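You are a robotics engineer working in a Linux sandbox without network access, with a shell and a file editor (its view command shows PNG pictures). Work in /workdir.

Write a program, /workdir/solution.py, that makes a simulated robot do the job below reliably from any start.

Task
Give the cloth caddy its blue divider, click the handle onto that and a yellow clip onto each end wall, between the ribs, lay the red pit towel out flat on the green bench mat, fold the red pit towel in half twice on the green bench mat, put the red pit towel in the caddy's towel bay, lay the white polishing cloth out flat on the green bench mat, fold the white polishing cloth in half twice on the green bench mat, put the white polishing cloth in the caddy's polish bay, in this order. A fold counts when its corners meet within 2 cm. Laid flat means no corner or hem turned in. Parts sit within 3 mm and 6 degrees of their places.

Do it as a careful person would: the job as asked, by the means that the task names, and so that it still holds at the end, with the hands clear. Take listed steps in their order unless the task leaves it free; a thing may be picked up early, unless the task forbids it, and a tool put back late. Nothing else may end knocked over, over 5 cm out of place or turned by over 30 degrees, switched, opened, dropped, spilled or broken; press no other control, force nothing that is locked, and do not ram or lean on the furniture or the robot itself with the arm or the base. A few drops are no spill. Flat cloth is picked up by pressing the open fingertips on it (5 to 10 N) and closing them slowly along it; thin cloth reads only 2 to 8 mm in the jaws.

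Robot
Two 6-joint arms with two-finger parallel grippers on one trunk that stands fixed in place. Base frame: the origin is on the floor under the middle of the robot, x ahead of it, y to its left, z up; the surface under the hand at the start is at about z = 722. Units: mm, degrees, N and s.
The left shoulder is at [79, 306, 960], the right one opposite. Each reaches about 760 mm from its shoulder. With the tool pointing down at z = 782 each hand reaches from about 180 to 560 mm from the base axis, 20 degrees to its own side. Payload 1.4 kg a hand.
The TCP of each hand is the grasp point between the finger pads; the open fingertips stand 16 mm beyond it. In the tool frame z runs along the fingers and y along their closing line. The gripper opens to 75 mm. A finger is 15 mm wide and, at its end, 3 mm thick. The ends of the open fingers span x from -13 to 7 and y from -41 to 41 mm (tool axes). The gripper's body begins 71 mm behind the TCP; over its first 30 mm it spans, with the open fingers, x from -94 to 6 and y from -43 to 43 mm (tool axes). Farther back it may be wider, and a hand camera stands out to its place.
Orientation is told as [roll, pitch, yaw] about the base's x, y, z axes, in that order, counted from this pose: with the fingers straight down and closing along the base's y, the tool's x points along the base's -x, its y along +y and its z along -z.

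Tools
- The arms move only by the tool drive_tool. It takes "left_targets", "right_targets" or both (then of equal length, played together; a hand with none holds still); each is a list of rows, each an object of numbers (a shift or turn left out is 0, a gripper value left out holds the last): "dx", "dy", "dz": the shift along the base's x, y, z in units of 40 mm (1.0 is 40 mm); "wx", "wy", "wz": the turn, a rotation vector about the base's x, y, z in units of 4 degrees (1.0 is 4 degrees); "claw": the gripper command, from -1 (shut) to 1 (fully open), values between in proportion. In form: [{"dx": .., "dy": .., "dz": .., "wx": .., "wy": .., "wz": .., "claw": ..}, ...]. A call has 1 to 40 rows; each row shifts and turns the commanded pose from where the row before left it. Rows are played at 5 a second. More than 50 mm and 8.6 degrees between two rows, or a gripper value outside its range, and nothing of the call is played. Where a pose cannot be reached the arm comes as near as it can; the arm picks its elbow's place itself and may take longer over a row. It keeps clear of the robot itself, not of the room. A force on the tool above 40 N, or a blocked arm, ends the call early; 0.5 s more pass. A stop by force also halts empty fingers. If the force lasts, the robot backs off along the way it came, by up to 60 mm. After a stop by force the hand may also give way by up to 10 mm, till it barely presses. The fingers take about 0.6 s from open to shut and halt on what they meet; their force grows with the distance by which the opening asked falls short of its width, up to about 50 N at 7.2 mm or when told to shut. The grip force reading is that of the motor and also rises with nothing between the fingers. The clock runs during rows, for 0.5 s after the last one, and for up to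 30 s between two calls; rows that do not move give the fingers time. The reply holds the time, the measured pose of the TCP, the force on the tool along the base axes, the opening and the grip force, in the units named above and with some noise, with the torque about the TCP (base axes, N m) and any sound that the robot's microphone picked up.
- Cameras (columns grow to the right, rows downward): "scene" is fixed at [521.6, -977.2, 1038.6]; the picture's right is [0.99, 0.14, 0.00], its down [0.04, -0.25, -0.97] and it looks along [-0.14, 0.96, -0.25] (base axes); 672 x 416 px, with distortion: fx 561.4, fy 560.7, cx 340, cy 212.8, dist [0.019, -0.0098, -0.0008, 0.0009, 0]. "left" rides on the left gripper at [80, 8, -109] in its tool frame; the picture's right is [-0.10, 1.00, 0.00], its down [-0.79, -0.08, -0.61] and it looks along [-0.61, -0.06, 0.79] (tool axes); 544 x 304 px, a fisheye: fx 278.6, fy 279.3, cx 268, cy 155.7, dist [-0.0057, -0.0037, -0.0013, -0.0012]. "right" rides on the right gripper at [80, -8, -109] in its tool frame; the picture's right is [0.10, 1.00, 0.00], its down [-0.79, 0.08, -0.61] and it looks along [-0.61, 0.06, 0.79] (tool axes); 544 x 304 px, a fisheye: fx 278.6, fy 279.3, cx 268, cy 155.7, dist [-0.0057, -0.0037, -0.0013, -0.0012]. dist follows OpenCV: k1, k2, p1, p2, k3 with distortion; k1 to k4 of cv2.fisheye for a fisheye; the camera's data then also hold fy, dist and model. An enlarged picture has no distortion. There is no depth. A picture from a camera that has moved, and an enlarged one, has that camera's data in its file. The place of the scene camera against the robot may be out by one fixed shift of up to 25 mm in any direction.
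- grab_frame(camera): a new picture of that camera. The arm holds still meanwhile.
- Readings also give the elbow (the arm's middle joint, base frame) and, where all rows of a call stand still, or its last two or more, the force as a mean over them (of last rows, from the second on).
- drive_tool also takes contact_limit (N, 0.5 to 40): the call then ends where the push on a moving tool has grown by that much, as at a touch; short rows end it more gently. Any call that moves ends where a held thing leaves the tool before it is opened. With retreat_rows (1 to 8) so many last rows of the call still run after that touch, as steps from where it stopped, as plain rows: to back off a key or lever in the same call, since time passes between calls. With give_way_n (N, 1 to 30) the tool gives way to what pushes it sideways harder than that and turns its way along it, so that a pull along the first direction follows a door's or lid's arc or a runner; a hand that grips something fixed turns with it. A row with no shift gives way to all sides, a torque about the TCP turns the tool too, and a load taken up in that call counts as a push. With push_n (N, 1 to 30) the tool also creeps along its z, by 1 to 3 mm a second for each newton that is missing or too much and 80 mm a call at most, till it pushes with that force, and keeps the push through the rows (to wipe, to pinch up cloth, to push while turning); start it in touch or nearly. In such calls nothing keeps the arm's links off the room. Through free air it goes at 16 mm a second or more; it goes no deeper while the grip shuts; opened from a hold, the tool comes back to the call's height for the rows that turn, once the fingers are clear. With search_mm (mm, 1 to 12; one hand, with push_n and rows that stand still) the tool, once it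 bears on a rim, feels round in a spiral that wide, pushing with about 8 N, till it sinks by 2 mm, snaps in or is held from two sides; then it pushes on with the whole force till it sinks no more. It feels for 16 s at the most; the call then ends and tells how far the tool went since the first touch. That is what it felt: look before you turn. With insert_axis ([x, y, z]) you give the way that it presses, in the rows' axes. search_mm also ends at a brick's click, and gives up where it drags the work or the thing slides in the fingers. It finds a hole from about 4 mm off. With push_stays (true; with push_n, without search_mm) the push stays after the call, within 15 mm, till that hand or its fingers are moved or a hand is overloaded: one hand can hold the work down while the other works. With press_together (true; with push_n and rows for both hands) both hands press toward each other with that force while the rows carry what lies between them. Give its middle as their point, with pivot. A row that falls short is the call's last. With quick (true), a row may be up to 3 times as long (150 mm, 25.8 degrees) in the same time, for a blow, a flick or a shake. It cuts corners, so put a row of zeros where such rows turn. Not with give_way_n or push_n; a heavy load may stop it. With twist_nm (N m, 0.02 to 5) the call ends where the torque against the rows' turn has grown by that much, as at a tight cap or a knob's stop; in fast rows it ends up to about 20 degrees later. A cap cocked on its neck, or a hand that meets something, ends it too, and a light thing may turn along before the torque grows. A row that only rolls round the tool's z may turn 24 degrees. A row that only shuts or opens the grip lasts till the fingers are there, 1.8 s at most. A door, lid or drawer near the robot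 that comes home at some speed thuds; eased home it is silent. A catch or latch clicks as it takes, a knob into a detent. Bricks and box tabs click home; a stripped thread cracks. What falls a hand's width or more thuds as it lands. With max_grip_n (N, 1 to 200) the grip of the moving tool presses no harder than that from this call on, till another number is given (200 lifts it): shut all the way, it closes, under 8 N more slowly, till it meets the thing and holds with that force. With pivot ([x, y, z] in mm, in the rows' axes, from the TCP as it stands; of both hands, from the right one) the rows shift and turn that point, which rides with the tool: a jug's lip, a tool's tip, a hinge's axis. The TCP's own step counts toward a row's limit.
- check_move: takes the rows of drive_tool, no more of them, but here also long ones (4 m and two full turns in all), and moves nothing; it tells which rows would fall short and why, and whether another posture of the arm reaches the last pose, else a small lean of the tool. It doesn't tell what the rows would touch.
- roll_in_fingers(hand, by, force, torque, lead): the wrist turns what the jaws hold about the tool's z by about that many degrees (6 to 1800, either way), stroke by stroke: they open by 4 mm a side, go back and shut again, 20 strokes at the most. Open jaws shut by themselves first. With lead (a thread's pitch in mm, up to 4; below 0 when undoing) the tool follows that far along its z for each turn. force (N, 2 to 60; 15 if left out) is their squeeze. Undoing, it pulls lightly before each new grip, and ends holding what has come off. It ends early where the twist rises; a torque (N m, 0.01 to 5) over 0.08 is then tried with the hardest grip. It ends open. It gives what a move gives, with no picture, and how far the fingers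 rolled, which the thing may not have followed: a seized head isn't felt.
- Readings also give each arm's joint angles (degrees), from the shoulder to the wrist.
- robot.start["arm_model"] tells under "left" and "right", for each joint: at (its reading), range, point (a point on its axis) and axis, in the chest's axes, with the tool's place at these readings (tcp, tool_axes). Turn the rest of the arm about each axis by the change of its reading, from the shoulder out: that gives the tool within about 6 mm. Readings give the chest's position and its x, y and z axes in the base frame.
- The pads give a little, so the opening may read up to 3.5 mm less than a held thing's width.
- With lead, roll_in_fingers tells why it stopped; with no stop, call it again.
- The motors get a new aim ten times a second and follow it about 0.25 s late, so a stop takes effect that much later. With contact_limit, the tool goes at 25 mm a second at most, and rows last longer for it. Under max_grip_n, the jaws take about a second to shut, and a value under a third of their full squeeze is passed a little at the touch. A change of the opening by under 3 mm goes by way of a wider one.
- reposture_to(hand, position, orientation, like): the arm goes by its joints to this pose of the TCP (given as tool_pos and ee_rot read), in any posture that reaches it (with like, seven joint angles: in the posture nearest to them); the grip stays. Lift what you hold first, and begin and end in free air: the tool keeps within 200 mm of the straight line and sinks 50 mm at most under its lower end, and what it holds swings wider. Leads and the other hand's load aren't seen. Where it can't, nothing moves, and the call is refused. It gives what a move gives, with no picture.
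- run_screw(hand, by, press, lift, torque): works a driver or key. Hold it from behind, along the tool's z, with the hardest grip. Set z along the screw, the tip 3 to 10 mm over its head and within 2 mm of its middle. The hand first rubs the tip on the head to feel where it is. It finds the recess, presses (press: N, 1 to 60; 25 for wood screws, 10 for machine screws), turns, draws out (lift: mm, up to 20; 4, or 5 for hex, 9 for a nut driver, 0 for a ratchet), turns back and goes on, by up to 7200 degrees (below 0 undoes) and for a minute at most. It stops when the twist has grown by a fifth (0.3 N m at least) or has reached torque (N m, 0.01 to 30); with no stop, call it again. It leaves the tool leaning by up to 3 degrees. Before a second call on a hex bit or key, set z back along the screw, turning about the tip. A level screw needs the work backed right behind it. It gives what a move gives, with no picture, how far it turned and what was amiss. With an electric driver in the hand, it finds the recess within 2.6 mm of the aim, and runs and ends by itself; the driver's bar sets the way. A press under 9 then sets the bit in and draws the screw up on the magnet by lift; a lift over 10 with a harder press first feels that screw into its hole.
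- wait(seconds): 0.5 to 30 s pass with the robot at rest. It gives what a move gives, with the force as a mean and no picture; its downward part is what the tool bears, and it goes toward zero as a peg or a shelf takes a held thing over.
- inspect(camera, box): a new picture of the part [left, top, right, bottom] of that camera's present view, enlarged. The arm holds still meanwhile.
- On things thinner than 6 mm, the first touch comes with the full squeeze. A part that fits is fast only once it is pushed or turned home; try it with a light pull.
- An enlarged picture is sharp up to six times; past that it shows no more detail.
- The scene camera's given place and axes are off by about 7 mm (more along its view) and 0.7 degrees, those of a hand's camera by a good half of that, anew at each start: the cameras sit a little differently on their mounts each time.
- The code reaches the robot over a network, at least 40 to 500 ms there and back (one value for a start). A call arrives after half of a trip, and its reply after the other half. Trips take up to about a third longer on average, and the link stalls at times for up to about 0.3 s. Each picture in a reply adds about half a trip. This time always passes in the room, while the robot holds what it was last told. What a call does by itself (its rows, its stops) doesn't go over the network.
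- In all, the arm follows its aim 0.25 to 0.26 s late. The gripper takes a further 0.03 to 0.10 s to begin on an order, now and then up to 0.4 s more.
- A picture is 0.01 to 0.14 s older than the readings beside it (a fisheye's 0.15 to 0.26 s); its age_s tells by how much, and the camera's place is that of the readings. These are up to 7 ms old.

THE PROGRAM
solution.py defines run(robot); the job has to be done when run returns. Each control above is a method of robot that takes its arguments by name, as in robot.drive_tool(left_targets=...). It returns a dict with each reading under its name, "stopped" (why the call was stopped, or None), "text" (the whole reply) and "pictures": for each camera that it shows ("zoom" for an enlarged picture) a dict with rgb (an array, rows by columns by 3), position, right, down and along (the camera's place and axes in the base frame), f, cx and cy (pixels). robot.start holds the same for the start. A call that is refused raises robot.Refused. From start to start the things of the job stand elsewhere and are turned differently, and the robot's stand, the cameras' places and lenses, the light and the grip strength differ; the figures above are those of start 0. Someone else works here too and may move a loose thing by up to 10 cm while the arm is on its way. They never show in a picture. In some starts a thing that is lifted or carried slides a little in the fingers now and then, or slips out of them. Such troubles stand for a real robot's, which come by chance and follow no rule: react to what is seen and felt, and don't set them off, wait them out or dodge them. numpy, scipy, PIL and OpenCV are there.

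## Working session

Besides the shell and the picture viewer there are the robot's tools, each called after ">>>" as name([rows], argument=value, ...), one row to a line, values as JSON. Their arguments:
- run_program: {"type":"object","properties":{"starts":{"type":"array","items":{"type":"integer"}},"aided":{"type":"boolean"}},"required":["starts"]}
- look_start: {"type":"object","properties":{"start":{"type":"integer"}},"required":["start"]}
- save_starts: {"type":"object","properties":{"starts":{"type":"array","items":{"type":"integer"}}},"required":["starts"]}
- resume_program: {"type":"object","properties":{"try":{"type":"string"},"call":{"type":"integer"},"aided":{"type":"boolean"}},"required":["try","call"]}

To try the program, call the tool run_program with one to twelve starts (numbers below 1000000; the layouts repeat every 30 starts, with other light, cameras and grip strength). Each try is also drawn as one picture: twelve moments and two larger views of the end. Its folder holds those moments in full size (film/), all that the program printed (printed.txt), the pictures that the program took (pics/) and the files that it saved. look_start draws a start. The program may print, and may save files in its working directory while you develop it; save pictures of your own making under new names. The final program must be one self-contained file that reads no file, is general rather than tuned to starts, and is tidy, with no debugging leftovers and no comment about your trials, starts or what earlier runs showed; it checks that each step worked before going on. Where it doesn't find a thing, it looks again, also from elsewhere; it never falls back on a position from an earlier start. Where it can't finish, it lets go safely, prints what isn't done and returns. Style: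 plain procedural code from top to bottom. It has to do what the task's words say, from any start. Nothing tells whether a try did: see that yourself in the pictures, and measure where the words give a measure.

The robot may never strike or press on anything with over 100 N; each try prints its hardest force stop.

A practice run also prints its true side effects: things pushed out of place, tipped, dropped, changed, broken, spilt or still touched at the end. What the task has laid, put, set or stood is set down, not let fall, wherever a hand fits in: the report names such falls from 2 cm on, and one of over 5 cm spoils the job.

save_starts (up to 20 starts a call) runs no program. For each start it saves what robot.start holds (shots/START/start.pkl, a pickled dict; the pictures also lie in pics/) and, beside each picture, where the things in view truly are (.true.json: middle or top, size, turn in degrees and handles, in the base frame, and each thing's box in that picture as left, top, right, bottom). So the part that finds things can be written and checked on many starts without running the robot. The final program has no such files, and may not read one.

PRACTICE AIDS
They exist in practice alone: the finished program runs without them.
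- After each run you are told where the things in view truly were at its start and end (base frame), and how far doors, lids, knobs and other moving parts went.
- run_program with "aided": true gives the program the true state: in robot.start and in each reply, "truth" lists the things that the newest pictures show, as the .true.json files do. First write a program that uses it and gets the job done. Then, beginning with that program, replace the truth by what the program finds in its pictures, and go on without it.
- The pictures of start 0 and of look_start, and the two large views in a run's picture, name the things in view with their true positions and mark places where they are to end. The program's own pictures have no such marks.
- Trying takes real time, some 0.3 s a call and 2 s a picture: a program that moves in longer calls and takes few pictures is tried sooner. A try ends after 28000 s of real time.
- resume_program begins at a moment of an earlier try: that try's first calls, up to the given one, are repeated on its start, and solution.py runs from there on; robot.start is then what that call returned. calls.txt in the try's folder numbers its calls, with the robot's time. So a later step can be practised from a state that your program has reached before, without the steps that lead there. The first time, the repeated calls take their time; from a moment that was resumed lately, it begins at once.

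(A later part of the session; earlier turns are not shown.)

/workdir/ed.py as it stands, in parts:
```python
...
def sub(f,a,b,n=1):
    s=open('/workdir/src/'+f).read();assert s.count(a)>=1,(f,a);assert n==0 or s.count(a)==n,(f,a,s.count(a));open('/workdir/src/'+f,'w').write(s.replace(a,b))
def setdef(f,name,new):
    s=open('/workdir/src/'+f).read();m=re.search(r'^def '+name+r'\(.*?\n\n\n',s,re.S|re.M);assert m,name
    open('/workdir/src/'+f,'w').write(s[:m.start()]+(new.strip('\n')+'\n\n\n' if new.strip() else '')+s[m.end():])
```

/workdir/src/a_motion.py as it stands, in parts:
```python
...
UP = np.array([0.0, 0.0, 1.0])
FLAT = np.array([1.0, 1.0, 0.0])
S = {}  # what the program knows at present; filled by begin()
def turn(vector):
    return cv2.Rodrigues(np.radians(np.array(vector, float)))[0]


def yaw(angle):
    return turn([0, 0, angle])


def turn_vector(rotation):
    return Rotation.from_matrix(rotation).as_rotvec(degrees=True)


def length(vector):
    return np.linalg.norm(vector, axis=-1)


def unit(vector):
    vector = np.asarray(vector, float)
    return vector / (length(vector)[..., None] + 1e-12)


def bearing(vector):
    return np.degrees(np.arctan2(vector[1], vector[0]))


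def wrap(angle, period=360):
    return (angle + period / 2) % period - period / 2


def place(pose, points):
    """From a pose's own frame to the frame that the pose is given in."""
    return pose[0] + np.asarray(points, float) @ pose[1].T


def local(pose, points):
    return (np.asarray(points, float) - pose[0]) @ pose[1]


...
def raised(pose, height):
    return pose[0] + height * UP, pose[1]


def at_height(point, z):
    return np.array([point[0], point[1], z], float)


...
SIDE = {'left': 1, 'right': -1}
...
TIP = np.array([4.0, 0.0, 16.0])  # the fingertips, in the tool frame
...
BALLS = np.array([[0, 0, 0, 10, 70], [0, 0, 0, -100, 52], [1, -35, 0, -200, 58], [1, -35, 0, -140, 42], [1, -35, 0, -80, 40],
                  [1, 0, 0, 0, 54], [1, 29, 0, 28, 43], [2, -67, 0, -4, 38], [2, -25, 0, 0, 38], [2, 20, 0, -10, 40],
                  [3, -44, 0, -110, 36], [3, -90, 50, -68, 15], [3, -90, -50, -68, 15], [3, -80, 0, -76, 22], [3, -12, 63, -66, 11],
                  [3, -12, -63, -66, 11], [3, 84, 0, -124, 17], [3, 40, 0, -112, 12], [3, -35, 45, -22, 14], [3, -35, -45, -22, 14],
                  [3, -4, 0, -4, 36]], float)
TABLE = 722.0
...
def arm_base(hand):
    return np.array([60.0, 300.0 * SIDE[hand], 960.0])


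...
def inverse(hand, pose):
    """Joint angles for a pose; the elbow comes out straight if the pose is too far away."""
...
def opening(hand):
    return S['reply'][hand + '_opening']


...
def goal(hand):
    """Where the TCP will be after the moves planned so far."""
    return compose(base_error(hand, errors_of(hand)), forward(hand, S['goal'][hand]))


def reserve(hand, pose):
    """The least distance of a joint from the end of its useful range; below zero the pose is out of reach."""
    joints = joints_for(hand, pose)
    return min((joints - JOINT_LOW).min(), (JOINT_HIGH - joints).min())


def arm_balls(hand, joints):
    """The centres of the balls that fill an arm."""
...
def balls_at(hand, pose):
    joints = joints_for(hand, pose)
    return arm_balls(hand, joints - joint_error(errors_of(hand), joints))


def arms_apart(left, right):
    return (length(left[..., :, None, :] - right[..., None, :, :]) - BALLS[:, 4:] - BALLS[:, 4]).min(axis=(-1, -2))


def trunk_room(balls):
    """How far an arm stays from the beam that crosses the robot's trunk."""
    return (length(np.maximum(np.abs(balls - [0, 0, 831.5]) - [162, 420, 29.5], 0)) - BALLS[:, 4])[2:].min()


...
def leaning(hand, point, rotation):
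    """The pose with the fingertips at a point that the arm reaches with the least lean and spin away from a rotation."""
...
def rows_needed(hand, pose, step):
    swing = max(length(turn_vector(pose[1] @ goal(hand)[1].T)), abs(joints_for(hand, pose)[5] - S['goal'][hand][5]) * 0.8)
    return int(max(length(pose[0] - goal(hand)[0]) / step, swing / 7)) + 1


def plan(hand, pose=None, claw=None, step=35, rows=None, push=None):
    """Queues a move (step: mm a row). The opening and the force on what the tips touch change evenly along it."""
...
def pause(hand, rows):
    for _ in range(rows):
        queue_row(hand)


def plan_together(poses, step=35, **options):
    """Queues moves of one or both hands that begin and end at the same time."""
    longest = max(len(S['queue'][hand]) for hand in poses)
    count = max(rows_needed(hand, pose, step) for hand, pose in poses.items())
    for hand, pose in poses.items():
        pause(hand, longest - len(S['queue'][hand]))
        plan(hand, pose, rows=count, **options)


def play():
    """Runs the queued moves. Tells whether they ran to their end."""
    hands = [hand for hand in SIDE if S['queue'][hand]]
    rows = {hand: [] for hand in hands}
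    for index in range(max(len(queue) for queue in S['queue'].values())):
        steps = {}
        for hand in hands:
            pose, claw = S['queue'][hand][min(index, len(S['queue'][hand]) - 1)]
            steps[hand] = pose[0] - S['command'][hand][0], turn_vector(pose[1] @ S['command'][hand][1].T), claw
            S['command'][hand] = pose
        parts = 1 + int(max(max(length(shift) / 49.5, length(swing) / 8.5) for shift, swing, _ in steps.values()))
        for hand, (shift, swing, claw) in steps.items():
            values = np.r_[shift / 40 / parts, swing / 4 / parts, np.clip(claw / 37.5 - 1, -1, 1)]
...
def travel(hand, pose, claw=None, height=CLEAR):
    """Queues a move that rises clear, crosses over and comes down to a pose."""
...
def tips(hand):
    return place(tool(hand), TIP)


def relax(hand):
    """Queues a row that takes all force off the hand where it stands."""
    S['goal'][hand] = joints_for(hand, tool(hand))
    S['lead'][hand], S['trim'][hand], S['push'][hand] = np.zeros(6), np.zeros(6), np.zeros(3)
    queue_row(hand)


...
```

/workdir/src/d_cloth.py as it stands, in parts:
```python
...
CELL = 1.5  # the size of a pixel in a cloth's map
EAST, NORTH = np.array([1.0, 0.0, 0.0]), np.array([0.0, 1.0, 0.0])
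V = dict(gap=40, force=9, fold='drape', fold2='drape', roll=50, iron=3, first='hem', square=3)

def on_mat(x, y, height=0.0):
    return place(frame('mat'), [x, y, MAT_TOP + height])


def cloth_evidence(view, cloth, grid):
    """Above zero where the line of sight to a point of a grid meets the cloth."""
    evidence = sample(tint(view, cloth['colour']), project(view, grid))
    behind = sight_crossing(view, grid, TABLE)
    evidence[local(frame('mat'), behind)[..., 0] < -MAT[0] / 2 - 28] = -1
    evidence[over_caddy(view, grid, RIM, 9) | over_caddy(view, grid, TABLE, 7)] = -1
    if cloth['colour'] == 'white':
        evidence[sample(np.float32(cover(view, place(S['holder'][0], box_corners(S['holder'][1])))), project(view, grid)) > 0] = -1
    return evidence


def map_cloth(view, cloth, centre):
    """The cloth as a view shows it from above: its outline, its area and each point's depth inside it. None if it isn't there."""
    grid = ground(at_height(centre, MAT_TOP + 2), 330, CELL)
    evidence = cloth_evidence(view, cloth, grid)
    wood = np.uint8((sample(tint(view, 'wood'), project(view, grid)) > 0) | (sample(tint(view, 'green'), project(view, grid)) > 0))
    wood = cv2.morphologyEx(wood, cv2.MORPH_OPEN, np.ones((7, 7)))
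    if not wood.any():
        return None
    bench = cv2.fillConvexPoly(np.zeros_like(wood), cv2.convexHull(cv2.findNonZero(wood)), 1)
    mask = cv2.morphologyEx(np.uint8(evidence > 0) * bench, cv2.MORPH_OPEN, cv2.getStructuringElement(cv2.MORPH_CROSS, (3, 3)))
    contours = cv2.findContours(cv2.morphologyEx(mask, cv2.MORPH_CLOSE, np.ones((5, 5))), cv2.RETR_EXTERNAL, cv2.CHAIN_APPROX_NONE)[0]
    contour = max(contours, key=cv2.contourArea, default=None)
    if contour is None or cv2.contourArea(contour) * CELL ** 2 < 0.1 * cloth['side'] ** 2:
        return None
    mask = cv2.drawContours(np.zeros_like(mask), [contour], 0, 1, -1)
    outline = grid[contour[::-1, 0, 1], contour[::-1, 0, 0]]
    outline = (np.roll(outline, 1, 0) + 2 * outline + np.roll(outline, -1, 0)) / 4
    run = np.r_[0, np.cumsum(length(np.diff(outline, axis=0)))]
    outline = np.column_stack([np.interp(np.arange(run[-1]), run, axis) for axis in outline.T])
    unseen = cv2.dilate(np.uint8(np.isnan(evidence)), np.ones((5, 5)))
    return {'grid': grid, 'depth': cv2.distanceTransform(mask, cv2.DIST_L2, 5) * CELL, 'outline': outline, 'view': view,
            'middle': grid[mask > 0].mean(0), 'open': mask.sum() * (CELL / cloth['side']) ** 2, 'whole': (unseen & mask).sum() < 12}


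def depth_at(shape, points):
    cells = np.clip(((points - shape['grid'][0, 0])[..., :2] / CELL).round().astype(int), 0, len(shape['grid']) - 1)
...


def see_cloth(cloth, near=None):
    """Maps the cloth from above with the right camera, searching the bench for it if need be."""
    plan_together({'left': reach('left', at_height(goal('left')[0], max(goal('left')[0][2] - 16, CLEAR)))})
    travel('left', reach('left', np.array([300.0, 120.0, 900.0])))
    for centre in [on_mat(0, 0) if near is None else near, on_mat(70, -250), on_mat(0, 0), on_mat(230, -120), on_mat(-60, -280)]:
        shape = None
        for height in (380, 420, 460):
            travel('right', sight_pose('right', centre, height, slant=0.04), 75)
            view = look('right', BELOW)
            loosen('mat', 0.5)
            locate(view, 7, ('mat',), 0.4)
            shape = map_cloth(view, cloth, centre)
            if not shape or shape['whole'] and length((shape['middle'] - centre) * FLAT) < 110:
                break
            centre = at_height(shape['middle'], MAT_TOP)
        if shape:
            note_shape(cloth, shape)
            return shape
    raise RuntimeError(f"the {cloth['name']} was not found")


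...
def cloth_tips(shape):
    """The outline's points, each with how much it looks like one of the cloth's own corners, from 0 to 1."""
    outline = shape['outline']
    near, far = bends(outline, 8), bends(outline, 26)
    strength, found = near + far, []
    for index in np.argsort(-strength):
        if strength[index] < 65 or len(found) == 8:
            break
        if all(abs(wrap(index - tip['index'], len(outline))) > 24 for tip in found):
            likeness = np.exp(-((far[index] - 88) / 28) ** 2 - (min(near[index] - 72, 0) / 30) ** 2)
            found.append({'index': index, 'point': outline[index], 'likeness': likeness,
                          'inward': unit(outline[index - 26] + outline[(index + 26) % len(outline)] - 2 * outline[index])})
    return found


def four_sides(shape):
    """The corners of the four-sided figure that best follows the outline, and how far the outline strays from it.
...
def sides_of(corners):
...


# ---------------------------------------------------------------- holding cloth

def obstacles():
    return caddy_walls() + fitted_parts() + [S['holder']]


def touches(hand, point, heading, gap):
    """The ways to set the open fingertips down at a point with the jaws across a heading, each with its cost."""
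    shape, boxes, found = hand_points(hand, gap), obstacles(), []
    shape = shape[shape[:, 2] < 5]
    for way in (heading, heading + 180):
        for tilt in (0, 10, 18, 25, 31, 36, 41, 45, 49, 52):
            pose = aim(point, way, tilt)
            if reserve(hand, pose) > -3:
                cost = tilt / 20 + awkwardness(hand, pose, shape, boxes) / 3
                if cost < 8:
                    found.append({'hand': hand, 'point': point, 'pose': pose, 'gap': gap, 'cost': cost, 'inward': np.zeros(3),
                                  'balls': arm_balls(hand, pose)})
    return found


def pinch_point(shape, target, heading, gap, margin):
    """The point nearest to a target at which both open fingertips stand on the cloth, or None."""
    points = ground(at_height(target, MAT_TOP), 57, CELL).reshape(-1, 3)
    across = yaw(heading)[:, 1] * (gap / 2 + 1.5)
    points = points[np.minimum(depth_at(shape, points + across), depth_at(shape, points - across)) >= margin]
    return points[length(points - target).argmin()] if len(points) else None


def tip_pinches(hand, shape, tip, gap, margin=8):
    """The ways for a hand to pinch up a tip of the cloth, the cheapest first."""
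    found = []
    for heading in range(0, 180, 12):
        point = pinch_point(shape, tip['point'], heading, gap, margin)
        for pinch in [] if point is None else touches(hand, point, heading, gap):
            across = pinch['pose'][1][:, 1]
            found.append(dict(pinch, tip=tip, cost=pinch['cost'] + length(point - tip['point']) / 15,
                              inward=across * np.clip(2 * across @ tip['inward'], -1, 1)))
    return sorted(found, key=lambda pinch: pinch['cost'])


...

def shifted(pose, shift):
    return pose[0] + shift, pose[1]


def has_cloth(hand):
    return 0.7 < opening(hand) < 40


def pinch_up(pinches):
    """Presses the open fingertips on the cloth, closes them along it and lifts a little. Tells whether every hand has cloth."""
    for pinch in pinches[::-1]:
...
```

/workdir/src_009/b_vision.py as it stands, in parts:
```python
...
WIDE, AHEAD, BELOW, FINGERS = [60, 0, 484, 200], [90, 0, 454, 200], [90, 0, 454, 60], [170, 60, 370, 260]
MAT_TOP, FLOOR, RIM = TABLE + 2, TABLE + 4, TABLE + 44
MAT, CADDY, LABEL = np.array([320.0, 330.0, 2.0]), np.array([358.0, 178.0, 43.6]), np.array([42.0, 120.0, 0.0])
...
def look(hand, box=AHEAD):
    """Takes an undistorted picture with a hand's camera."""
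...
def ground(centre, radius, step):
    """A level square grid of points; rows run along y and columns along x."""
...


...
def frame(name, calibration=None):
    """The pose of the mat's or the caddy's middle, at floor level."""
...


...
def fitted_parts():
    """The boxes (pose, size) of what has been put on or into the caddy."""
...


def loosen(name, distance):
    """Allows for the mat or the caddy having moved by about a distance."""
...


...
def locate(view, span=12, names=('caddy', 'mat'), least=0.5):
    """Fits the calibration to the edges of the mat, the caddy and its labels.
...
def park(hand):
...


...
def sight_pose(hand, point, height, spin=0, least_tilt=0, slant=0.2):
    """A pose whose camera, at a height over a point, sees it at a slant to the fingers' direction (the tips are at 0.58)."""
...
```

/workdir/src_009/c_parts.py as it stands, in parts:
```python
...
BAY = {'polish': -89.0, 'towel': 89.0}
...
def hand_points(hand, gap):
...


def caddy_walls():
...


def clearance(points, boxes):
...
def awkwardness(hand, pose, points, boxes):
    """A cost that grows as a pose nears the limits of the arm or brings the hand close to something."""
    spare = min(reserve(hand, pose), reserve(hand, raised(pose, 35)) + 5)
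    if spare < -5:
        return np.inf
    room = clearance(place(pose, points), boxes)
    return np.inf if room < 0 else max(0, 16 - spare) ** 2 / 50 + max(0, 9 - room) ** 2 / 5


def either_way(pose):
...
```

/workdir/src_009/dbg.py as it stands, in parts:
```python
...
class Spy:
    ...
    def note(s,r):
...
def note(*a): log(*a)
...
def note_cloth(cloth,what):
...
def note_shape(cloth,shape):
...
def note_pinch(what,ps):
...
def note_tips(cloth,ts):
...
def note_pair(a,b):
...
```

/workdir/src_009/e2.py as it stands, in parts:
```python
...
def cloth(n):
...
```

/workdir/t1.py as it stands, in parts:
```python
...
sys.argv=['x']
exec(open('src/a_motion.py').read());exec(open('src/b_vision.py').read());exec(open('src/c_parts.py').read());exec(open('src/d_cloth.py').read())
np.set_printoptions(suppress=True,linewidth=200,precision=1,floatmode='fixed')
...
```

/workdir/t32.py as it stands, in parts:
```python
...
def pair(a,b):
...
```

```bash
cd /workdir && python3 - <<'E'
from ed import *
setdef('a_motion.py','arms_apart','''
def arms_apart(left, right):
    """The gaps between all balls of the left arm and all of the right."""
    return length(left[..., :, None, :] - right[..., None, :, :]) - BALLS[:, 4:] - BALLS[:, 4]
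''')
setdef('a_motion.py','plan_together','''
def plan_together(poses, step=35, **options):
    """Queues moves of one or both hands that begin and end at the same time."""
    longest = max(len(queue) for queue in S['queue'].values())
    count = max(rows_needed(hand, pose, step) for hand, pose in poses.items())
    for hand, pose in poses.items():
        pause(hand, longest - len(S['queue'][hand]))
        plan(hand, pose, rows=count, **options)


def stagger():
    """Delays one hand's queued moves by as few rows as keep the arms apart."""
    rows = {hand: [(S['command'][hand], S['queue'][hand][0][1])] + S['queue'][hand] for hand in SIDE}
    left, right = (np.array([arm_balls(hand, inverse(hand, pose)) for pose, _ in rows[hand]]) for hand in SIDE)
    room, ticks, best = arms_apart(left[:, None], right).min(axis=(2, 3)), np.arange(len(left) + len(right)), (-np.inf, 0)
    for delay in range(-len(left), len(right) + 1):
        gaps = room[np.clip(ticks - max(delay, 0), 0, len(left) - 1), np.clip(ticks + min(delay, 0), 0, len(right) - 1)]
        best = max(best, (min(gaps.min(), 35) - 0.3 * abs(delay), delay))
    for hand in SIDE:
        S['queue'][hand][:0] = rows[hand][:1] * max(0, best[1] * SIDE[hand])
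''')
sub('a_motion.py','''def at_height(''','''def shifted(pose, shift):
    return pose[0] + shift, pose[1]


def pivoted(pose, point, vector):
    """A pose turned about a point."""
    return point + turn(vector) @ (pose[0] - point), turn(vector) @ pose[1]


def at_height(''')
s=open('src/d_cloth.py').read()
head=s[:s.index('# ---------------------------------------------------------------- holding cloth')]
new='''# ---------------------------------------------------------------- holding cloth

def obstacles():
    return caddy_walls() + fitted_parts() + [S['holder']]


def strain(hand, pose, shape, boxes):
    """A cost that grows as a pose nears the arm's limits, the robot's trunk or a thing on the bench. Also gives the arm's balls."""
    balls, points = balls_at(hand, pose), place(pose, shape)
    room = clearance(points, boxes) if points[:, 2].min() < TABLE + 90 else 99
    return max(0, 3 - reserve(hand, pose)) ** 2 + max(0, 14 - trunk_room(balls)) ** 2 + 4 * max(0, 7 - room) ** 2, balls


def crowding(left, right):
    return (np.maximum(0, 26 - arms_apart(left, right)) ** 3).sum(axis=(-1, -2)) ** (2 / 3) / 3


def upper_hand(hand, gap):
    points = hand_points(hand, gap)
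    return points[points[:, 2] < 2][::2]


def touches(hand, inner, outer):
    """The ways to set the open fingertips down on two points, each with its cost."""
    gap, found = length(outer - inner) - 3, []
    shape, boxes = upper_hand(hand, gap), obstacles()
    for side in (1, -1):
        across = side * unit(outer - inner)
        down = unit(across * across[2] - UP)
        for tilt in (0, 12, 22, 30, 36, 40, 44, 48, 52, -12, -24):
            rotation = turn(-tilt * across) @ np.column_stack([np.cross(across, down), across, down])
            pose = (inner + outer) / 2 - rotation @ TIP, rotation
            if reserve(hand, pose) > -6:
                cost, balls = strain(hand, pose, shape, boxes)
                if cost < 90:
                    found.append({'hand': hand, 'inner': inner, 'outer': outer, 'side': side, 'pose': pose, 'gap': gap,
                                  'cost': cost / 20 + max(tilt, -2 * tilt) / 30, 'balls': balls + (inner - outer) / 3})
    return found


def best_pair(lefts, rights):
    """The cheapest pinch for each hand such that the arms stay apart, and their cost."""
    if not lefts or not rights:
        return np.inf, None
    lefts, rights = (sorted(found, key=lambda pinch: pinch['cost'])[:70] for found in (lefts, rights))
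    balls, costs = np.array([pinch['balls'] for pinch in rights]), np.array([pinch['cost'] for pinch in rights])
    crowded = np.array([crowding(pinch['balls'], balls) for pinch in lefts])
    costs = np.where(crowded < 110, crowded / 20 + costs + [[pinch['cost']] for pinch in lefts], np.inf)
    left, right = np.unravel_index(costs.argmin(), costs.shape)
    return costs.min(), [lefts[left], rights[right]] if costs.min() < np.inf else None


def roomy(ends):
    """Poses with the fingertips at the given points, turned from the given rotations as far as makes room. Also gives the strain left."""
    poses = {hand: leaning(hand, *ends[hand]) for hand in ends}
    shapes, boxes = {hand: upper_hand(hand, max(24, S['claw'][hand])) for hand in ends}, obstacles()
    states = {hand: strain(hand, poses[hand], shapes[hand], boxes) if hand in ends else (0, balls_at(hand, goal(hand))) for hand in SIDE}
    cost = states['left'][0] + states['right'][0] + crowding(states['left'][1], states['right'][1])
    for _ in range(30):
        best = cost - 2, None, None
        for hand in ends if cost > 4 else ():
            for axis in np.r_[np.eye(3), -np.eye(3)]:
                pose = pivoted(poses[hand], ends[hand][0], 4 * axis)
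                trial = dict(states, **{hand: strain(hand, pose, shapes[hand], boxes)})
                total = trial['left'][0] + trial['right'][0] + crowding(trial['left'][1], trial['right'][1])
                if total < best[0]:
                    best = total, dict(poses, **{hand: pose}), trial
        if not best[1]:
            break
        cost, poses, states = best
    return poses, cost


def carry_cloth(ends, step=35, claw=None, push=None):
    """Queues straight moves of the fingertips to points; each hand takes up the given rotation as nearly as it can."""
    last, _ = roomy(ends)
    count = int(max(max(length(ends[hand][0] - place(goal(hand), TIP)) / step, length(turn_vector(last[hand][1] @ goal(hand)[1].T)) / 6)
                    for hand in ends)) + 1
    longest = max(len(queue) for queue in S['queue'].values())
    for hand in ends:
        pause(hand, longest - len(S['queue'][hand]))
    for rest in range(count, 0, -1):
        now = {hand: (place(goal(hand), TIP), goal(hand)[1]) for hand in ends}
        poses = last if rest == 1 else roomy({hand: (point + (ends[hand][0] - point) / rest, turn(turn_vector(last[hand][1] @ rotation.T) / rest) @ rotation)
                                              for hand, (point, rotation) in now.items()})[0]
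        for hand, pose in poses.items():
            plan(hand, pose, None if claw is None else S['claw'][hand] + (claw - S['claw'][hand]) / rest, rows=1,
                 push=None if push is None else S['push'][hand] + (push - S['push'][hand]) / rest)


def shift_hands(hands, shift, step=35, **options):
    carry_cloth({hand: (place(goal(hand), TIP) + shift, goal(hand)[1]) for hand in hands}, step, **options)


def has_cloth(hand):
    return 0.5 < opening(hand) < 40


def approach(pinches):
    """Brings the open hands over their pinches, and a hand that has none out of the way. Tells whether they got there."""
    poses = {pinch['hand']: pinch['pose'] for pinch in pinches}
    for pinch in pinches:
        hand = pinch['hand']
        travel(hand, pivoted(raised(pinch['pose'], 105), arm_base(hand), 7 * SIDE[hand] * (len(pinches) - 1) * UP), pinch['gap'])
    for hand in SIDE.keys() - poses.keys():
        park(hand)
    stagger()
    for height, step in ((66, 30), (26, 22), (12, 8)):
        carry_cloth({hand: (place(pose, TIP) + height * UP, pose[1]) for hand, pose in poses.items()}, step)
    plan_together({hand: raised(pose, 10) for hand, pose in poses.items()})
    return play()


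def pinch_up(pinches):
    """Presses the open fingertips on the cloth, closes them along it and lifts a little. Tells whether every hand has cloth."""
    todo = pinches if approach(pinches) else []
    aims = {pinch['hand']: shifted(pinch['pose'], 0.6 * (place(pinch['pose'], TIP) - tips(pinch['hand'])).clip(-6, 6) * FLAT) for pinch in todo}
    for again in (0, 1) if todo else ():
        for pinch in todo:
            hand, inward = pinch['hand'], pinch['inner'] - pinch['outer']
            force = pinch.get('force', V['force']) + 3 * again
            if again:
                plan(hand, claw=pinch['gap'] + 10, rows=2)
                plan(hand, shifted(aims[hand], 5 * unit(inward) + 22 * UP), rows=2)
            plan(hand, shifted(aims[hand], 5 * again * unit(inward)), rows=3)
            plan(hand, rows=2, push=-force * UP)
            note_pressed(todo, pinch)
        for pinch in todo:
            hand, inward = pinch['hand'], pinch['inner'] - pinch['outer']
            plan(hand, shifted(goal(hand), pinch.get('shift', 1) * inward * [0.5, 0.5, 0]), 0, rows=7, push=S['push'][hand] + pinch.get('thrust', 0) * unit(inward * FLAT))
            pause(hand, 2)
        play()
        note_pinch('shut', todo)
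        for pinch in todo:
            pinch['held'] = tips(pinch['hand'])
            relax(pinch['hand'])
            plan(pinch['hand'], raised(goal(pinch['hand']), 16), rows=2)
        play()
        note_pinch('lifted', todo)
        todo = [pinch for pinch in todo if not has_cloth(pinch['hand'])]
        if not todo:
            return True
    drop_cloth([pinch['hand'] for pinch in pinches])
    return False


def drop_cloth(hands, gap=26, away=np.zeros(3)):
    """Opens hands that hold cloth close over the bench, and lifts them away."""
    for hand in hands:
        plan(hand, claw=max(gap, opening(hand) + 14 * has_cloth(hand)), rows=2)
        pause(hand, 1)
    shift_hands(hands, away + 14 * UP, 12)
    shift_hands(hands, 50 * UP, 26)
    play()


def carried(hands):
    """Runs the queued carrying. If it is cut short, sets the cloth down over the mat and tells so."""
    if play():
        return True
    middle = np.mean([tips(hand) for hand in hands], 0)
    shift_hands(hands, at_height(work_spot() + [-50, 20, 0], max(middle[2], MAT_TOP + 200)) - middle, 25)
    play()
    shift_hands(hands, (MAT_TOP + 50 - min(tips(hand)[2] for hand in hands)) * UP, 25)
    play()
    drop_cloth(hands, 40)
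    return False


def upright(rotation):
    """The rotation with its lean taken out."""
    return turn(unit(np.cross(rotation[:, 2], -UP)) * np.degrees(np.arccos(np.clip(-rotation[2, 2], -1, 1)))) @ rotation


def lay(ends, way, drop, drag):
    """Lays cloth that hangs by a drop down along a way, so that the fingertips end as given (point, rotation)."""
    for back, height, step in ((drop + drag, drop + 18, 35), (drop + drag, drop + 13, 2), (0.6 * drag + 25, 40, 26), (0, 0, 16)):
        carry_cloth({hand: (at_height(point - way * back, max(MAT_TOP + height, point[2])), rotation) for hand, (point, rotation) in ends.items()}, step)
    return carried(list(ends))


def smooth_out(pinches, way, level):
    """Undoes pinches that have been brought just over their places: the fingers open along the cloth and stroke it flat."""
    hands, gap = [pinch['hand'] for pinch in pinches], max(pinch['gap'] for pinch in pinches) + 6
    note_held('placed', pinches)
    if V['release'] == 'plain':
        return drop_cloth(hands, away=22 * way)
    carry_cloth({hand: (at_height(place(goal(hand), TIP), level), goal(hand)[1]) for hand in hands}, 7, push=-V['iron'] * UP)
    outward = {pinch['hand']: goal(pinch['hand'])[1][:, 1] * pinch['side'] * FLAT for pinch in pinches}
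    carry_cloth({hand: (place(goal(hand), TIP) + (out - 2 * min(0, out @ way) * way) * gap / 2, goal(hand)[1]) for hand, out in outward.items()}, 4, claw=gap)
    shift_hands(hands, V['stroke'] * way, 7)
    shift_hands(hands, 5 * UP, push=np.zeros(3))
    drop_cloth(hands, gap)


# ---------------------------------------------------------------- laying cloth out flat

def pinch_point(shape, target, across, margin):
    """The point nearest to a target at which both open fingertips stand on the cloth, or None."""
    points = ground(at_height(target, MAT_TOP), 57, CELL).reshape(-1, 3)
    points = points[np.minimum(depth_at(shape, points + across), depth_at(shape, points - across)) >= margin]
    return points[length(points - target).argmin()] if len(points) else None


def tip_pinches(hand, shape, tip, span, margin):
    """The ways for a hand to pinch up a tip of the cloth."""
    found = []
    for angle in range(-75, 91, 15):
        across = yaw(angle) @ tip['inward'] * span / 2
        point = pinch_point(shape, tip['point'], across, margin)
        for pinch in [] if point is None else touches(hand, point + across, point - across):
            found.append(dict(pinch, tip=tip['point'], inward=tip['inward'], shift=V['shift'] * min(1, 1.4 * np.cos(np.radians(angle))),
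                              cost=pinch['cost'] + length(point - tip['point']) / 15))
    return found


def drag_out(cloth, shape):
    """Lifts the cloth by one tip with the right hand and trails it out across the mat. A corner hangs lowest and lands first."""
    options = [(pinch['cost'] - 6 * tip['likeness'] - length(tip['point'] - shape['middle']) / 50, pinch)
               for tip in cloth_tips(shape) for pinch in tip_pinches('right', shape, tip, 40, 7)]
    if not options:
        raise RuntimeError(f"the {cloth['name']} lies out of reach")
    pinch = min(options, key=lambda option: option[0])[1]
    if not pinch_up([pinch]):
        return
    way = frame('mat')[1] @ yaw(-38)[:, 0]
    rotation = yaw(wrap(bearing(way) - bearing(pinch['inward']), 180)) @ upright(pinch['pose'][1])
    carry_cloth({'right': (at_height((pinch['tip'] + shape['middle']) / 2, MAT_TOP + 290), upright(pinch['pose'][1]))})
    if lay({'right': (work_spot() + 175 * way + 18 * UP, rotation)}, way, 1.41 * cloth['side'] - 45, 10):
        drop_cloth(['right'], 36, 22 * way)


def choose_corners(cloth, shape):
    """The pinches on two tips that are likeliest to be the ends of one hem, and their merit."""
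    tips_seen = cloth_tips(shape)
    note_tips(cloth, tips_seen)
    ways = {hand: [tip_pinches(hand, shape, tip, V['span'], V['margin']) for tip in tips_seen] for hand in SIDE}
    best = -np.inf, None
    for left, lefts in zip(tips_seen, ways['left']):
        for right, rights in zip(tips_seen, ways['right']):
            line = left['point'] - right['point']
            share = length(line) / cloth['side']
            sure = left['likeness'] * right['likeness'] * np.exp(-((share - 0.97) / 0.15) ** 2)
            merit = left['likeness'] + right['likeness'] + 1.5 * sure + 2 * min(share, 2 - share) + note_pair(left, right)
            if length(line) < 95 or abs(wrap(bearing(line) - 105)) > 100 or merit < best[0]:
                continue
            cost, pinches = best_pair(*([dict(pinch, cost=pinch['cost'] + note_style(pinch, unit(line))) for pinch in found] for found in (lefts, rights)))
            if merit - cost / 12 > best[0]:
                best = merit - cost / 12, pinches
    return best


def stretch(middle, rotations, width, widest):
    """Draws the hands apart until the cloth between them is taut. Gives their distance then."""
    across = frame('mat')[1][:, 1]
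    for _ in range(9):
        width = min(width + 28, widest)
        carry_cloth({hand: (middle + SIDE[hand] * across * width / 2, rotations[hand]) for hand in SIDE}, 9)
        play()
        apart = length(tips('left') - tips('right'))
        note('stretch', width, apart, opening('left'), opening('right'))
        if apart < width - 11 or width == widest:
            break
    return apart


def spread(cloth, shape, pinches):
    """Lifts the cloth by two tips, stretches it between the hands and lays it down on the mat."""
    if not pinch_up(pinches):
        return
    left, right = (pinch['tip'] for pinch in pinches)
    ahead, across = frame('mat')[1][:, 0], frame('mat')[1][:, 1]
    swing = yaw(bearing(across) - bearing(left - right))
    rotations = {pinch['hand']: swing @ upright(pinch['pose'][1]) for pinch in pinches}
    width, middle = max(120, length(tips('left') - tips('right')) - 8), work_spot() + 30 * ahead + 285 * UP
    shift_hands(SIDE, np.clip(shape['middle'] - (left + right) / 2, -50, 50) * FLAT + 130 * UP)
    carry_cloth({hand: (middle + SIDE[hand] * across * width / 2, rotations[hand]) for hand in SIDE})
    width = stretch(middle, rotations, width, cloth['side'] + 30) - 2
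    inset = np.mean([abs(swing @ (pinch['inner'] - pinch['tip']) @ ahead) for pinch in pinches])
    note('spread', width, inset, 'body', (pinches[0]['inward'] + pinches[1]['inward']) @ swing.T @ ahead)
    note_cloth(cloth, 'hanging')
    if width < cloth['side'] + 6:
        ends = {hand: (work_spot() - ahead * (cloth['side'] / 2 - inset) + SIDE[hand] * across * width / 2 + V['height'] * UP, rotations[hand]) for hand in SIDE}
        if lay(ends, -ahead, cloth['side'] - inset, V['drag']):
            smooth_out(pinches, -ahead, MAT_TOP + 3)
    else:
        ends = {hand: (work_spot() + yaw(15) @ (SIDE[hand] * across * width / 2 - 60 * ahead) + 22 * UP, yaw(15) @ rotations[hand]) for hand in SIDE}
        if lay(ends, -yaw(15) @ ahead, 0.8 * cloth['side'], 30):
            drop_cloth(list(SIDE), 36, -12 * ahead)


def lies_flat(cloth, shape):
    corners, stray = four_sides(shape)
    on_the_mat = (np.abs(local(frame('mat'), corners)[:, :2]) < MAT[:2] / 2 + 4).all()
    return stray < 9 and (np.abs(sides_of(corners) / cloth['side'] - 1) < 0.055).all() and on_the_mat


def lay_flat(cloth):
    """Works on the cloth until it lies open and flat on the mat. Gives its map."""
    for attempt in range(V.get('tries', 12)):
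        shape = see_cloth(cloth, on_mat(70, -250) if attempt == 0 else work_spot())
        if lies_flat(cloth, shape):
            return shape
        note_attempt(attempt, shape)
        merit, pinches = choose_corners(cloth, shape)
        if merit > 1.2:
            spread(cloth, shape, pinches)
        else:
            drag_out(cloth, shape)
    raise RuntimeError(f"the {cloth['name']} would not lie flat")


def tug(point, shift):
    """Slides the top layer of cloth along with the shut fingertips."""
    touch = min(touches('right', point - 2 * unit(shift), point + 2 * unit(shift)) + touches('right', point - 2 * NORTH, point + 2 * NORTH),
                key=lambda touch: touch['cost'], default=None)
    if not touch or not approach([touch]):
        return
    shift_hands(['right'], -10 * UP, 4, push=-V['tug'] * UP)
    play()
    start = tips('right')
    for _ in range(3):
        rest = (start + shift - tips('right')) * FLAT
        if rest @ unit(shift) < 2:
            break
        shift_hands(['right'], rest, 6)
        play()
        note_held('tugged', [touch], tips('right') - start)
    relax('right')
    shift_hands(['right'], 40 * UP, 20)


# ---------------------------------------------------------------- folding and stowing

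def top_pinches(hand, point, outward, span, slack):
    """The ways to pinch up the top layer at a point."""
    return [dict(touch, cost=touch['cost'] + (off / 15) ** 2, tip=point, shift=0) for off in range(-slack, slack + 1, 10)
            for touch in touches(hand, point - yaw(off) @ outward * span / 2, point + yaw(off) @ outward * span / 2)]


def edge_pinches(hand, point, outward, bite, thickness, slack, inset=0):
    """The ways to pinch up all layers at a point of the outline: one finger comes down beside the cloth, the other on it."""
    hub = point - inset * outward
    return [dict(touch, cost=touch['cost'] + (off / 25) ** 2, tip=point, force=V['edge'], thrust=V['thrust']) for off in range(-slack, slack + 1, 15)
            for touch in touches(hand, hub - yaw(off) @ outward * (bite - inset) + thickness * UP, hub + yaw(off) @ outward * (7 + inset))]


def fold_by_ridge(cloth, pinches, swing, end, way):
    """Pinches up the fold's line, lifts it till the halves hang together and lays them down with the fold at an end point."""
    if not pinch_up(pinches):
        return
    middle, drop = np.mean([pinch['held'] for pinch in pinches], 0), cloth['side'] / 2 - 8
    shift_hands(SIDE, (drop - 2) * UP, 20)
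    play()
    note_cloth(cloth, 'draped')
    ends = {pinch['hand']: (end + swing @ (pinch['held'] - middle), swing @ upright(pinch['pose'][1])) for pinch in pinches}
    if lay(ends, way, drop, 50):
        note_held('placed', pinches)
        drop_cloth(list(ends), 24, 15 * way)


def fold_by_hem(pinches, targets, level, roll=0):
    """Pinches up the ends of a hem and carries them over to the opposite corners."""
    if not pinch_up(pinches):
        return
    way = unit(np.mean(targets, 0) - np.mean([pinch['tip'] for pinch in pinches], 0))
    ends = []
    for pinch, target in zip(pinches, targets):
        inset = pinch['inner'] - pinch['tip']
        ends.append(at_height(target + inset - 2 * (inset @ way) * way, level + 12))
    for angle in np.radians([30, 60, 90, 120, 150, 180]):
        share = (1 - np.cos(angle)) / 2
        carry_cloth({pinch['hand']: (pinch['held'] + share * (end - pinch['held']) + 0.37 * length(end - pinch['inner']) * np.sin(angle) * UP,
                                     turn(np.cross(UP, way) * roll * share) @ (upright(pinch['pose'][1]) if share > 0.4 else pinch['pose'][1]))
                     for pinch, end in zip(pinches, ends)}, 20)
    if carried([pinch['hand'] for pinch in pinches]):
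        note_scene()
        smooth_out(pinches, way, level - 6)


def first_fold(cloth, shape):
    corners, _ = four_sides(shape)
    left, right = (corners[0] + corners[1]) / 2, (corners[2] + corners[3]) / 2
    line, ahead = unit(left - right), frame('mat')[1][:, 0]
    if V['fold'] == 'hem':
        ways = [[dict(pinch, cost=pinch['cost'] + note_style(pinch, line)) for pinch in
                 tip_pinches(hand, shape, {'point': corner, 'inward': unit(corners.mean(0) - corner)}, V['span'], V['margin'])]
                for hand, corner in (('left', corners[0]), ('right', corners[3]))]
        _, pinches = best_pair(*ways)
        if pinches:
            fold_by_hem(pinches, corners[1:3], MAT_TOP + 12)
            return -ahead
    if V['fold'] == 'along':
        _, pinches = best_pair(top_pinches('left', left - 20 * line, line, 30, 20), top_pinches('right', right + 20 * line, -line, 30, 20))
    else:
        _, pinches = best_pair(top_pinches('left', left - 12 * line, np.cross(line, UP), 34, 20), top_pinches('right', right + 12 * line, np.cross(line, UP), 34, 20))
    if not pinches:
        raise RuntimeError('no fold pinch')
    fold_by_ridge(cloth, pinches, yaw(bearing(ahead) + 90 - bearing(line)), work_spot() - (cloth['side'] / 2 - 15) * ahead + 14 * UP, -ahead)
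    return ahead


def corner_pinches(hand, corners, index, bite, thickness):
    outward = unit(unit(corners[index] - corners[index - 1]) + unit(corners[index] - corners[index - 3]))
    return edge_pinches(hand, corners[index], outward, bite, thickness, 45, 10)


def second_fold(cloth, shape, open_side):
    corners, _ = four_sides(shape)
    way = unit(corners[0] + corners[1] - corners[2] - corners[3])
    if V['fold2'] == 'two':
        _, pinches = best_pair(corner_pinches('left', corners, 1, V['bite'], V['h2']), corner_pinches('right', corners, 0, V['bite'], V['h2']))
        fold_by_hem(pinches, corners[[2, 3]], MAT_TOP + 26)
        return -way
    if V['fold2'] == 'one':
        pinch = min(edge_pinches('right', (corners[2] + corners[3]) / 2 + 12 * open_side, -way, V['bite'], V['h2'], 0), key=lambda pinch: pinch['cost'])
        fold_by_hem([pinch], [(corners[0] + corners[1]) / 2 + 12 * open_side], MAT_TOP + 26, 50)
        return way
    near, far = (corners[1] + corners[2]) / 2, (corners[0] + corners[3]) / 2
    line = unit(far - near)
    _, pinches = best_pair(edge_pinches('left', near, -line, V['bite'] - 6, V['h2'], 45, 8), edge_pinches('right', far, line, V['bite'] - 4, V['h2'], 45, 8))
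    fold_by_ridge(cloth, pinches, yaw(-90), work_spot() + [-90, 30, 24], -EAST)
    return None


def stow(cloth, shape, loose):
    """Pinches up the folded cloth at the corner where its own corners lie, and lays it into its bay."""
    corners, _ = four_sides(shape)
    middle, index = corners.mean(0), np.argmax(corners @ loose)
    if V['stow'] == 'two':
        pairs = [(best_pair(corner_pinches('left', corners, left, V['bite'] + 4, V['h4']), corner_pinches('right', corners, right, V['bite'] + 4, V['h4'])), index in (left, right))
                 for left, right in ((1, 2), (1, 0), (0, 3), (2, 3))]
        pinches = min(pairs, key=lambda pair: pair[0][0] - 10 * pair[1])[0][1]
    elif V['stow'] == 'corner':
        pinches = [min(corner_pinches('right', corners, index, 48, V['h4'] + 3), key=lambda pinch: pinch['cost'])]
    else:
        point = 0.62 * corners[index] + 0.38 * corners[index ^ 1]
        pinches = [min(edge_pinches('right', point, unit(corners[index] - corners[3 - index]), 45, V['h4'] + 3, 15), key=lambda pinch: pinch['cost'])]
    held = np.mean([pinch['inner'] for pinch in pinches], 0)
    way = unit(np.sum([pinch['outer'] - pinch['inner'] for pinch in pinches], 0) * FLAT) if len(pinches) == 1 else unit((held - middle) * FLAT)
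    drop, bay, options = ((held - corners) @ way).max(), place(frame('caddy'), [BAY[cloth['bay']], 0, FLOOR + 30]), []
    for quarter in (0, 90, -90, 180):
        swing = yaw(quarter + wrap(bearing(frame('caddy')[1][:, 0]) - bearing(corners[0] - corners[1]), 90))
        ends = {pinch['hand']: (bay + swing @ ((0.8 * pinch['inner'] + 0.2 * pinch['outer'] - middle) * FLAT + 4 * way), swing @ pinch['pose'][1]) for pinch in pinches}
        poses, cost = roomy(ends)
        options.append((cost + abs(quarter) / 6 + sum(length(turn_vector(poses[hand][1] @ ends[hand][1].T) * [1, 1, 2]) for hand in ends) / 3, ends, swing @ way))
    cost, ends, onward = min(options, key=lambda option: option[0])
    note('stow', cost, onward, drop)
    if not pinch_up(pinches):
        return
    hands, top = list(ends), TABLE + drop + 110
    shift_hands(hands, 0.8 * drop * UP - 0.4 * drop * way, 20)
    shift_hands(hands, (top - place(goal(hands[0]), TIP)[2]) * UP)
    carry_cloth({hand: (at_height(point - onward * (drop - 35), top), rotation) for hand, (point, rotation) in ends.items()}, 28)
    if not carried(hands):
        return
    note_cloth(cloth, 'over bay')
    for back, height, step in ((drop - 35, drop + 35, 20), (drop - 2, drop + 10, 14), (drop - 40, drop - 22, 14), (0, 0, 14)):
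        carry_cloth({hand: (at_height(point - onward * back, max(FLOOR + height, point[2])), rotation) for hand, (point, rotation) in ends.items()}, step)
    play()
    note_held('placed', pinches)
    drop_cloth(hands, 30)
'''
open('src/d_cloth.py','w').write(head+new)
sub('d_cloth.py',"V = dict(gap=40, force=9, fold='drape', fold2='drape', roll=50, iron=3, first='hem', square=3)",
 "V = dict(span=36, margin=7, force=6, shift=1, release='iron', iron=2, stroke=0, height=14, drag=70, tug=2, edge=5, thrust=2, bite=30, h2=7, h4=12, style='diag')")
sub('d_cloth.py','''def cloth_evidence(''','''def work_spot():
    """The place on the mat for the middle of an open cloth, where both hands reach it best."""
    return on_mat(np.clip(418 - frame('mat')[0][0], -24, 24), 8)


def cloth_evidence(''')
setdef('d_cloth.py','see_cloth','''
def see_cloth(cloth, near, thickness=3):
    """Maps the cloth from above with the right camera, searching the bench for it if need be."""
    for centre in [near, on_mat(70, -250), on_mat(0, 0), on_mat(230, -120), on_mat(-60, -280)]:
        shape = None
        for height in (370, 420, 460):
            park('left')
            travel('right', sight_pose('right', centre, height, slant=0.04), 75)
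            stagger()
            view = look('right', BELOW)
            loosen('mat', 0.5)
            locate(view, 7, ('mat',), 0.4)
            shape = map_cloth(view, cloth, at_height(centre, MAT_TOP + thickness))
            if not shape or shape['whole'] and length((shape['middle'] - centre) * FLAT) < 110:
                break
            centre = at_height(shape['middle'], MAT_TOP)
        if shape:
            note_shape(cloth, shape)
            return shape
    raise RuntimeError(f"the {cloth['name']} was not found")
''')
sub('d_cloth.py','grid = ground(at_height(centre, MAT_TOP + 2), 330, CELL)','grid = ground(centre, 330, CELL)')
sub('d_cloth.py',"likeness = np.exp(-((far[index] - 88) / 28) ** 2 - (min(near[index] - 72, 0) / 30) ** 2)",
 "likeness = np.exp(-(min(far[index] - 86, 0) / 28) ** 2 - (min(near[index] - 72, 0) / 30) ** 2)")
sub('d_cloth.py',"len(found) == 8","len(found) == 7")
sub('c_parts.py','''    room = clearance(place(pose, points), boxes)
    return np.inf if room < 0 else max(0, 16 - spare) ** 2 / 50 + max(0, 9 - room) ** 2 / 5''','''    room = clearance(place(pose, points), boxes)
    if room >= 0 and pose[0][0] < 380:
        room = min(room, *(trunk_room(balls_at(hand, raised(pose, height))) for height in (0, 45)))
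    return np.inf if room < 0 else max(0, 16 - spare) ** 2 / 50 + max(0, 9 - room) ** 2 / 5''')
E
grep -v "locate\|fingertips" runs/009_start17/log.txt | cut -c1-170 | head -90
```

```text
31 spot clip 0.77
31 fit clip 0.83 err [ 0.6 -0.6  0.2] -1.46 tilt 0 0.0
31 spot clip 0.76
31 fit clip 0.68 err [ 1.1 -0.6  0.0] 1.04 tilt 0 0.0
31 spot handle 0.66
31 fit handle 0.72 err [-0.1  0.9 -0.6] -0.48 tilt 0 0.0
34 ===== divider 0 59.5
37 spot divider 0.57
37 fit divider 1.0 err [ 0.4 -0.9 -0.3] -0.05 tilt 0 0.01
37 carry right divider cost 1.03 w 70.0 tilt 45.0 [ 0.0  3.5 14.2] [509.8  92.5 757.0]
40 fit divider 1.0 err [ 5.1 -1.3  2.0] 0.2 tilt 0 0.2
41 line [-0.3  0.9]
42 at grip [0.8 1.5 7.9]
42 closed 75.0
46 spot divider 0.56
46 fit divider 1.0 err [ 0.6 -0.3 -0.4] -0.09 tilt 0 0.01
46 carry right divider cost 1.08 w 70.0 tilt 45.0 [ 0.0  3.5 14.2] [509.9  92.4 757.0]
49 fit divider 0.99 err [ 5.0 -1.4  1.6] 0.19 tilt 0 0.2
50 line [-4.7  0.9]
51 line [-1.7  1.4]
52 line [-0.9  0.1]
53 at grip [-0.5 -1.4  4.9]
53 closed 75.0
57 spot divider 0.58
57 fit divider 0.86 err [-1.6 -0.3 -0.3] -0.8 tilt 5 0.01
57 carry right divider cost 0.92 w 70.0 tilt 45.0 [ 0.0  3.5 14.2] [510.0  92.3 757.0]
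60 fit divider 0.86 err [ 5.6 -1.2  1.0] 0.56 tilt 5 0.09
61 line [-3.0  0.0]
62 line [-2.8  0.0]
63 line [-2.5 -0.1]
64 line [-2.5 -0.2]
65 line [-2.4 -0.4]
66 line [-1.2 -0.1]
67 line [-0.8 -0.2]
68 at grip [0.6 0.3 4.3]
68 closed 75.0
72 spot divider 0.57
72 fit divider 0.85 err [-1.5 -0.3 -0.4] -0.66 tilt 5 0.01
72 carry right divider cost 0.91 w 70.0 tilt 45.0 [ 0.0  3.5 14.2] [509.8  92.2 757.0]
75 fit divider 0.85 err [ 5.2 -1.8  0.5] 0.56 tilt 5 0.09
76 line [-1.8  0.8]
77 line [-0.2  0.8]
78 at grip [-4.5 -0.6  1.7]
79 closed 68.9
82 fit divider 0.77 err [ 4.7 -2.6  0.6] 1.19 tilt 4 2.4
84 line [-1.3 -2.2]
85 line [-1.1  0.8]
86 line [-0.2  2.3]
87 line [0.2 0.8]
88 line [0.2 0.7]
88 above divider felt [ 1.6  2.0 49.0] true [-1.0  4.0 50.0] -1.0 3
89 dipped divider felt [ 1.4  0.3 38.0] true [-1.0  2.0 39.0] -1.0 2
90 lower 0.0 [ 2.0  1.4 37.2] [-0.7, 0.0, 7.2]
90 stuck divider felt [ 2.0  1.5 37.2] true [-1.0  2.0 39.0] -1.0 2
92 lower 0.0 [ 3.2  9.6 36.3] [2.8, 2.7, 4.0]
95 fit divider 0.89 err [ 2.8 -1.4  0.8] 0.94 tilt 1 1.14
97 line [-2.2  0.0]
98 line [-2.0  0.0]
99 line [-1.9 -0.1]
100 line [ 0.7 -0.1]
100 above divider felt [ 2.3  2.5 50.4] true [ 2.0  4.0 52.0] -1.0 1
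101 dipped divider felt [ 1.5  2.3 39.6] true [ 1.0  3.0 41.0] -1.0 1
102 lower 0.0 [ 2.2  1.8 37.8] [3.9, 4.0, 4.4]
102 stuck divider felt [ 2.4  2.1 37.9] true [ 1.0  3.0 39.0] -1.0 1
104 lower 0.0 [ 2.2  6.0 36.4] [0.5, 0.4, 3.6]
107 fit divider 0.83 err [ 0.1 -0.0 -0.1] 0.58 tilt 1 0.92
109 line [-4.1 -0.0]
110 line [-2.0  0.4]
111 line [-1.5  0.5]
112 line [-1.3  0.2]
113 line [-1.3  0.1]
114 line [-1.4  0.2]
115 line [0.9 0.2]
116 above divider felt [ 0.2  0.3 40.6] true [-1.0  0.0 41.0] 0.0 1
117 dipped divider felt [-0.6 -0.7 39.7] true [-2.0 -1.0 41.0] 0.0 1
118 lower 0.0 [ 0.9  0.0 34.3] [0.5, -0.3, 2.3]
119 lower 0.0 [ 1.2  0.1 28.1] [0.4, 0.5, 2.1]
120 lower 0.0 [ 1.2  0.6 21.1] [-0.2, 0.5, 1.8]
121 lower 0.0 [ 0.7  0.6 13.4] [1.0, 0.7, 1.5]
122 lower 0.0 [0.6 0.7 7.4] [-0.6, 0.6, 2.1]
123 lower 0.0 [0.8 0.9 2.7] [0.6, 0.7, 2.2]
124 lower 0.0 [0.8 0.9 2.4] [0.4, -0.7, 1.3]
125 lower 5 [ 0.4  1.1 -2.0] [1.1, 1.7, 6.6]
125 pushed divider felt [ 0.4  1.2 -2.0] true [0.0 0.0 0.0] 0.0 1
126 released divider felt 0 true [0.0 0.0 0.0] 0.0 0
131 fit divider 0.75 err [-0.4  0.2  1.6] -0.18 tilt 0 1.08
131 fit divider 0.75 err [-0.4  0.2  1.6] -0.19 tilt 0 1.11
131 ===== handle 0 199.0
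136 spot clip 0.78
136 fit clip 0.85 err [ 1.1 -0.5  0.0] -1.44 tilt 0 0.0
```

```bash
cd /workdir && for s in 10 29; do grep -v "locate\|fingertips\| line " runs/009_start$s/log.txt | sed -n '/===== clip 1/,$p' | cut -c1-150 | head -32; done
```

```text
118 ===== clip 1 186.6
123 spot clip 0.75
123 fit clip 0.79 err [ 0.7 -0.0  0.1] 0.46 tilt 0 0.0
123 spot clip 0.14
123 carry right clip cost 0.0 w 11.0 tilt -0.0 [-3.0  0.0 -4.0] [ 342.2 -104.1  733.0]
123 carry left clip cost 10.2 w 36.0 tilt 50.0 [ 0.0 11.3 -2.4] [636.2  43.0 761.0]
126 fit clip 0.59 err [-0.6 -0.0  0.3] 0.34 tilt 0 0.01
128 at grip [0.1 2.0 1.2]
129 closed 10.3
132 fit clip 0.91 err [-0.5 -2.2  1.5] -1.19 tilt 1 1.5
137 fit clip 0.26 err [ 0.3 -6.9  1.9] -2.0 tilt 0 0.01
142 spot clip 0.12
142 spot clip 0.12
146 spot clip 0.13
146 spot clip 0.13
148 spot clip 0.77
148 fit clip 1.0 err [-0.4 -0.4  0.1] -0.7 tilt 0 0.0
148 spot clip 0.17
148 carry left clip cost 10.15 w 36.0 tilt 50.0 [ 0.0 11.3 -2.4] [635.8  42.1 761.0]
151 fit clip 0.0 err [-0.4 -0.4  0.1] -0.7 tilt 0 0.0
156 spot clip 0.12
156 spot clip 0.12
160 spot clip 0.13
160 spot clip 0.13
162 spot clip 0.76
162 fit clip 1.0 err [-0.3 -0.4  0.2] -0.68 tilt 0 0.0
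162 spot clip 0.17
162 carry left clip cost 10.14 w 36.0 tilt 50.0 [ 0.0 11.3 -2.4] [635.7  42.2 761.0]
165 fit clip 0.0 err [-0.3 -0.4  0.2] -0.68 tilt 0 0.0
170 spot clip 0.12
170 spot clip 0.12
174 spot clip 0.13
```

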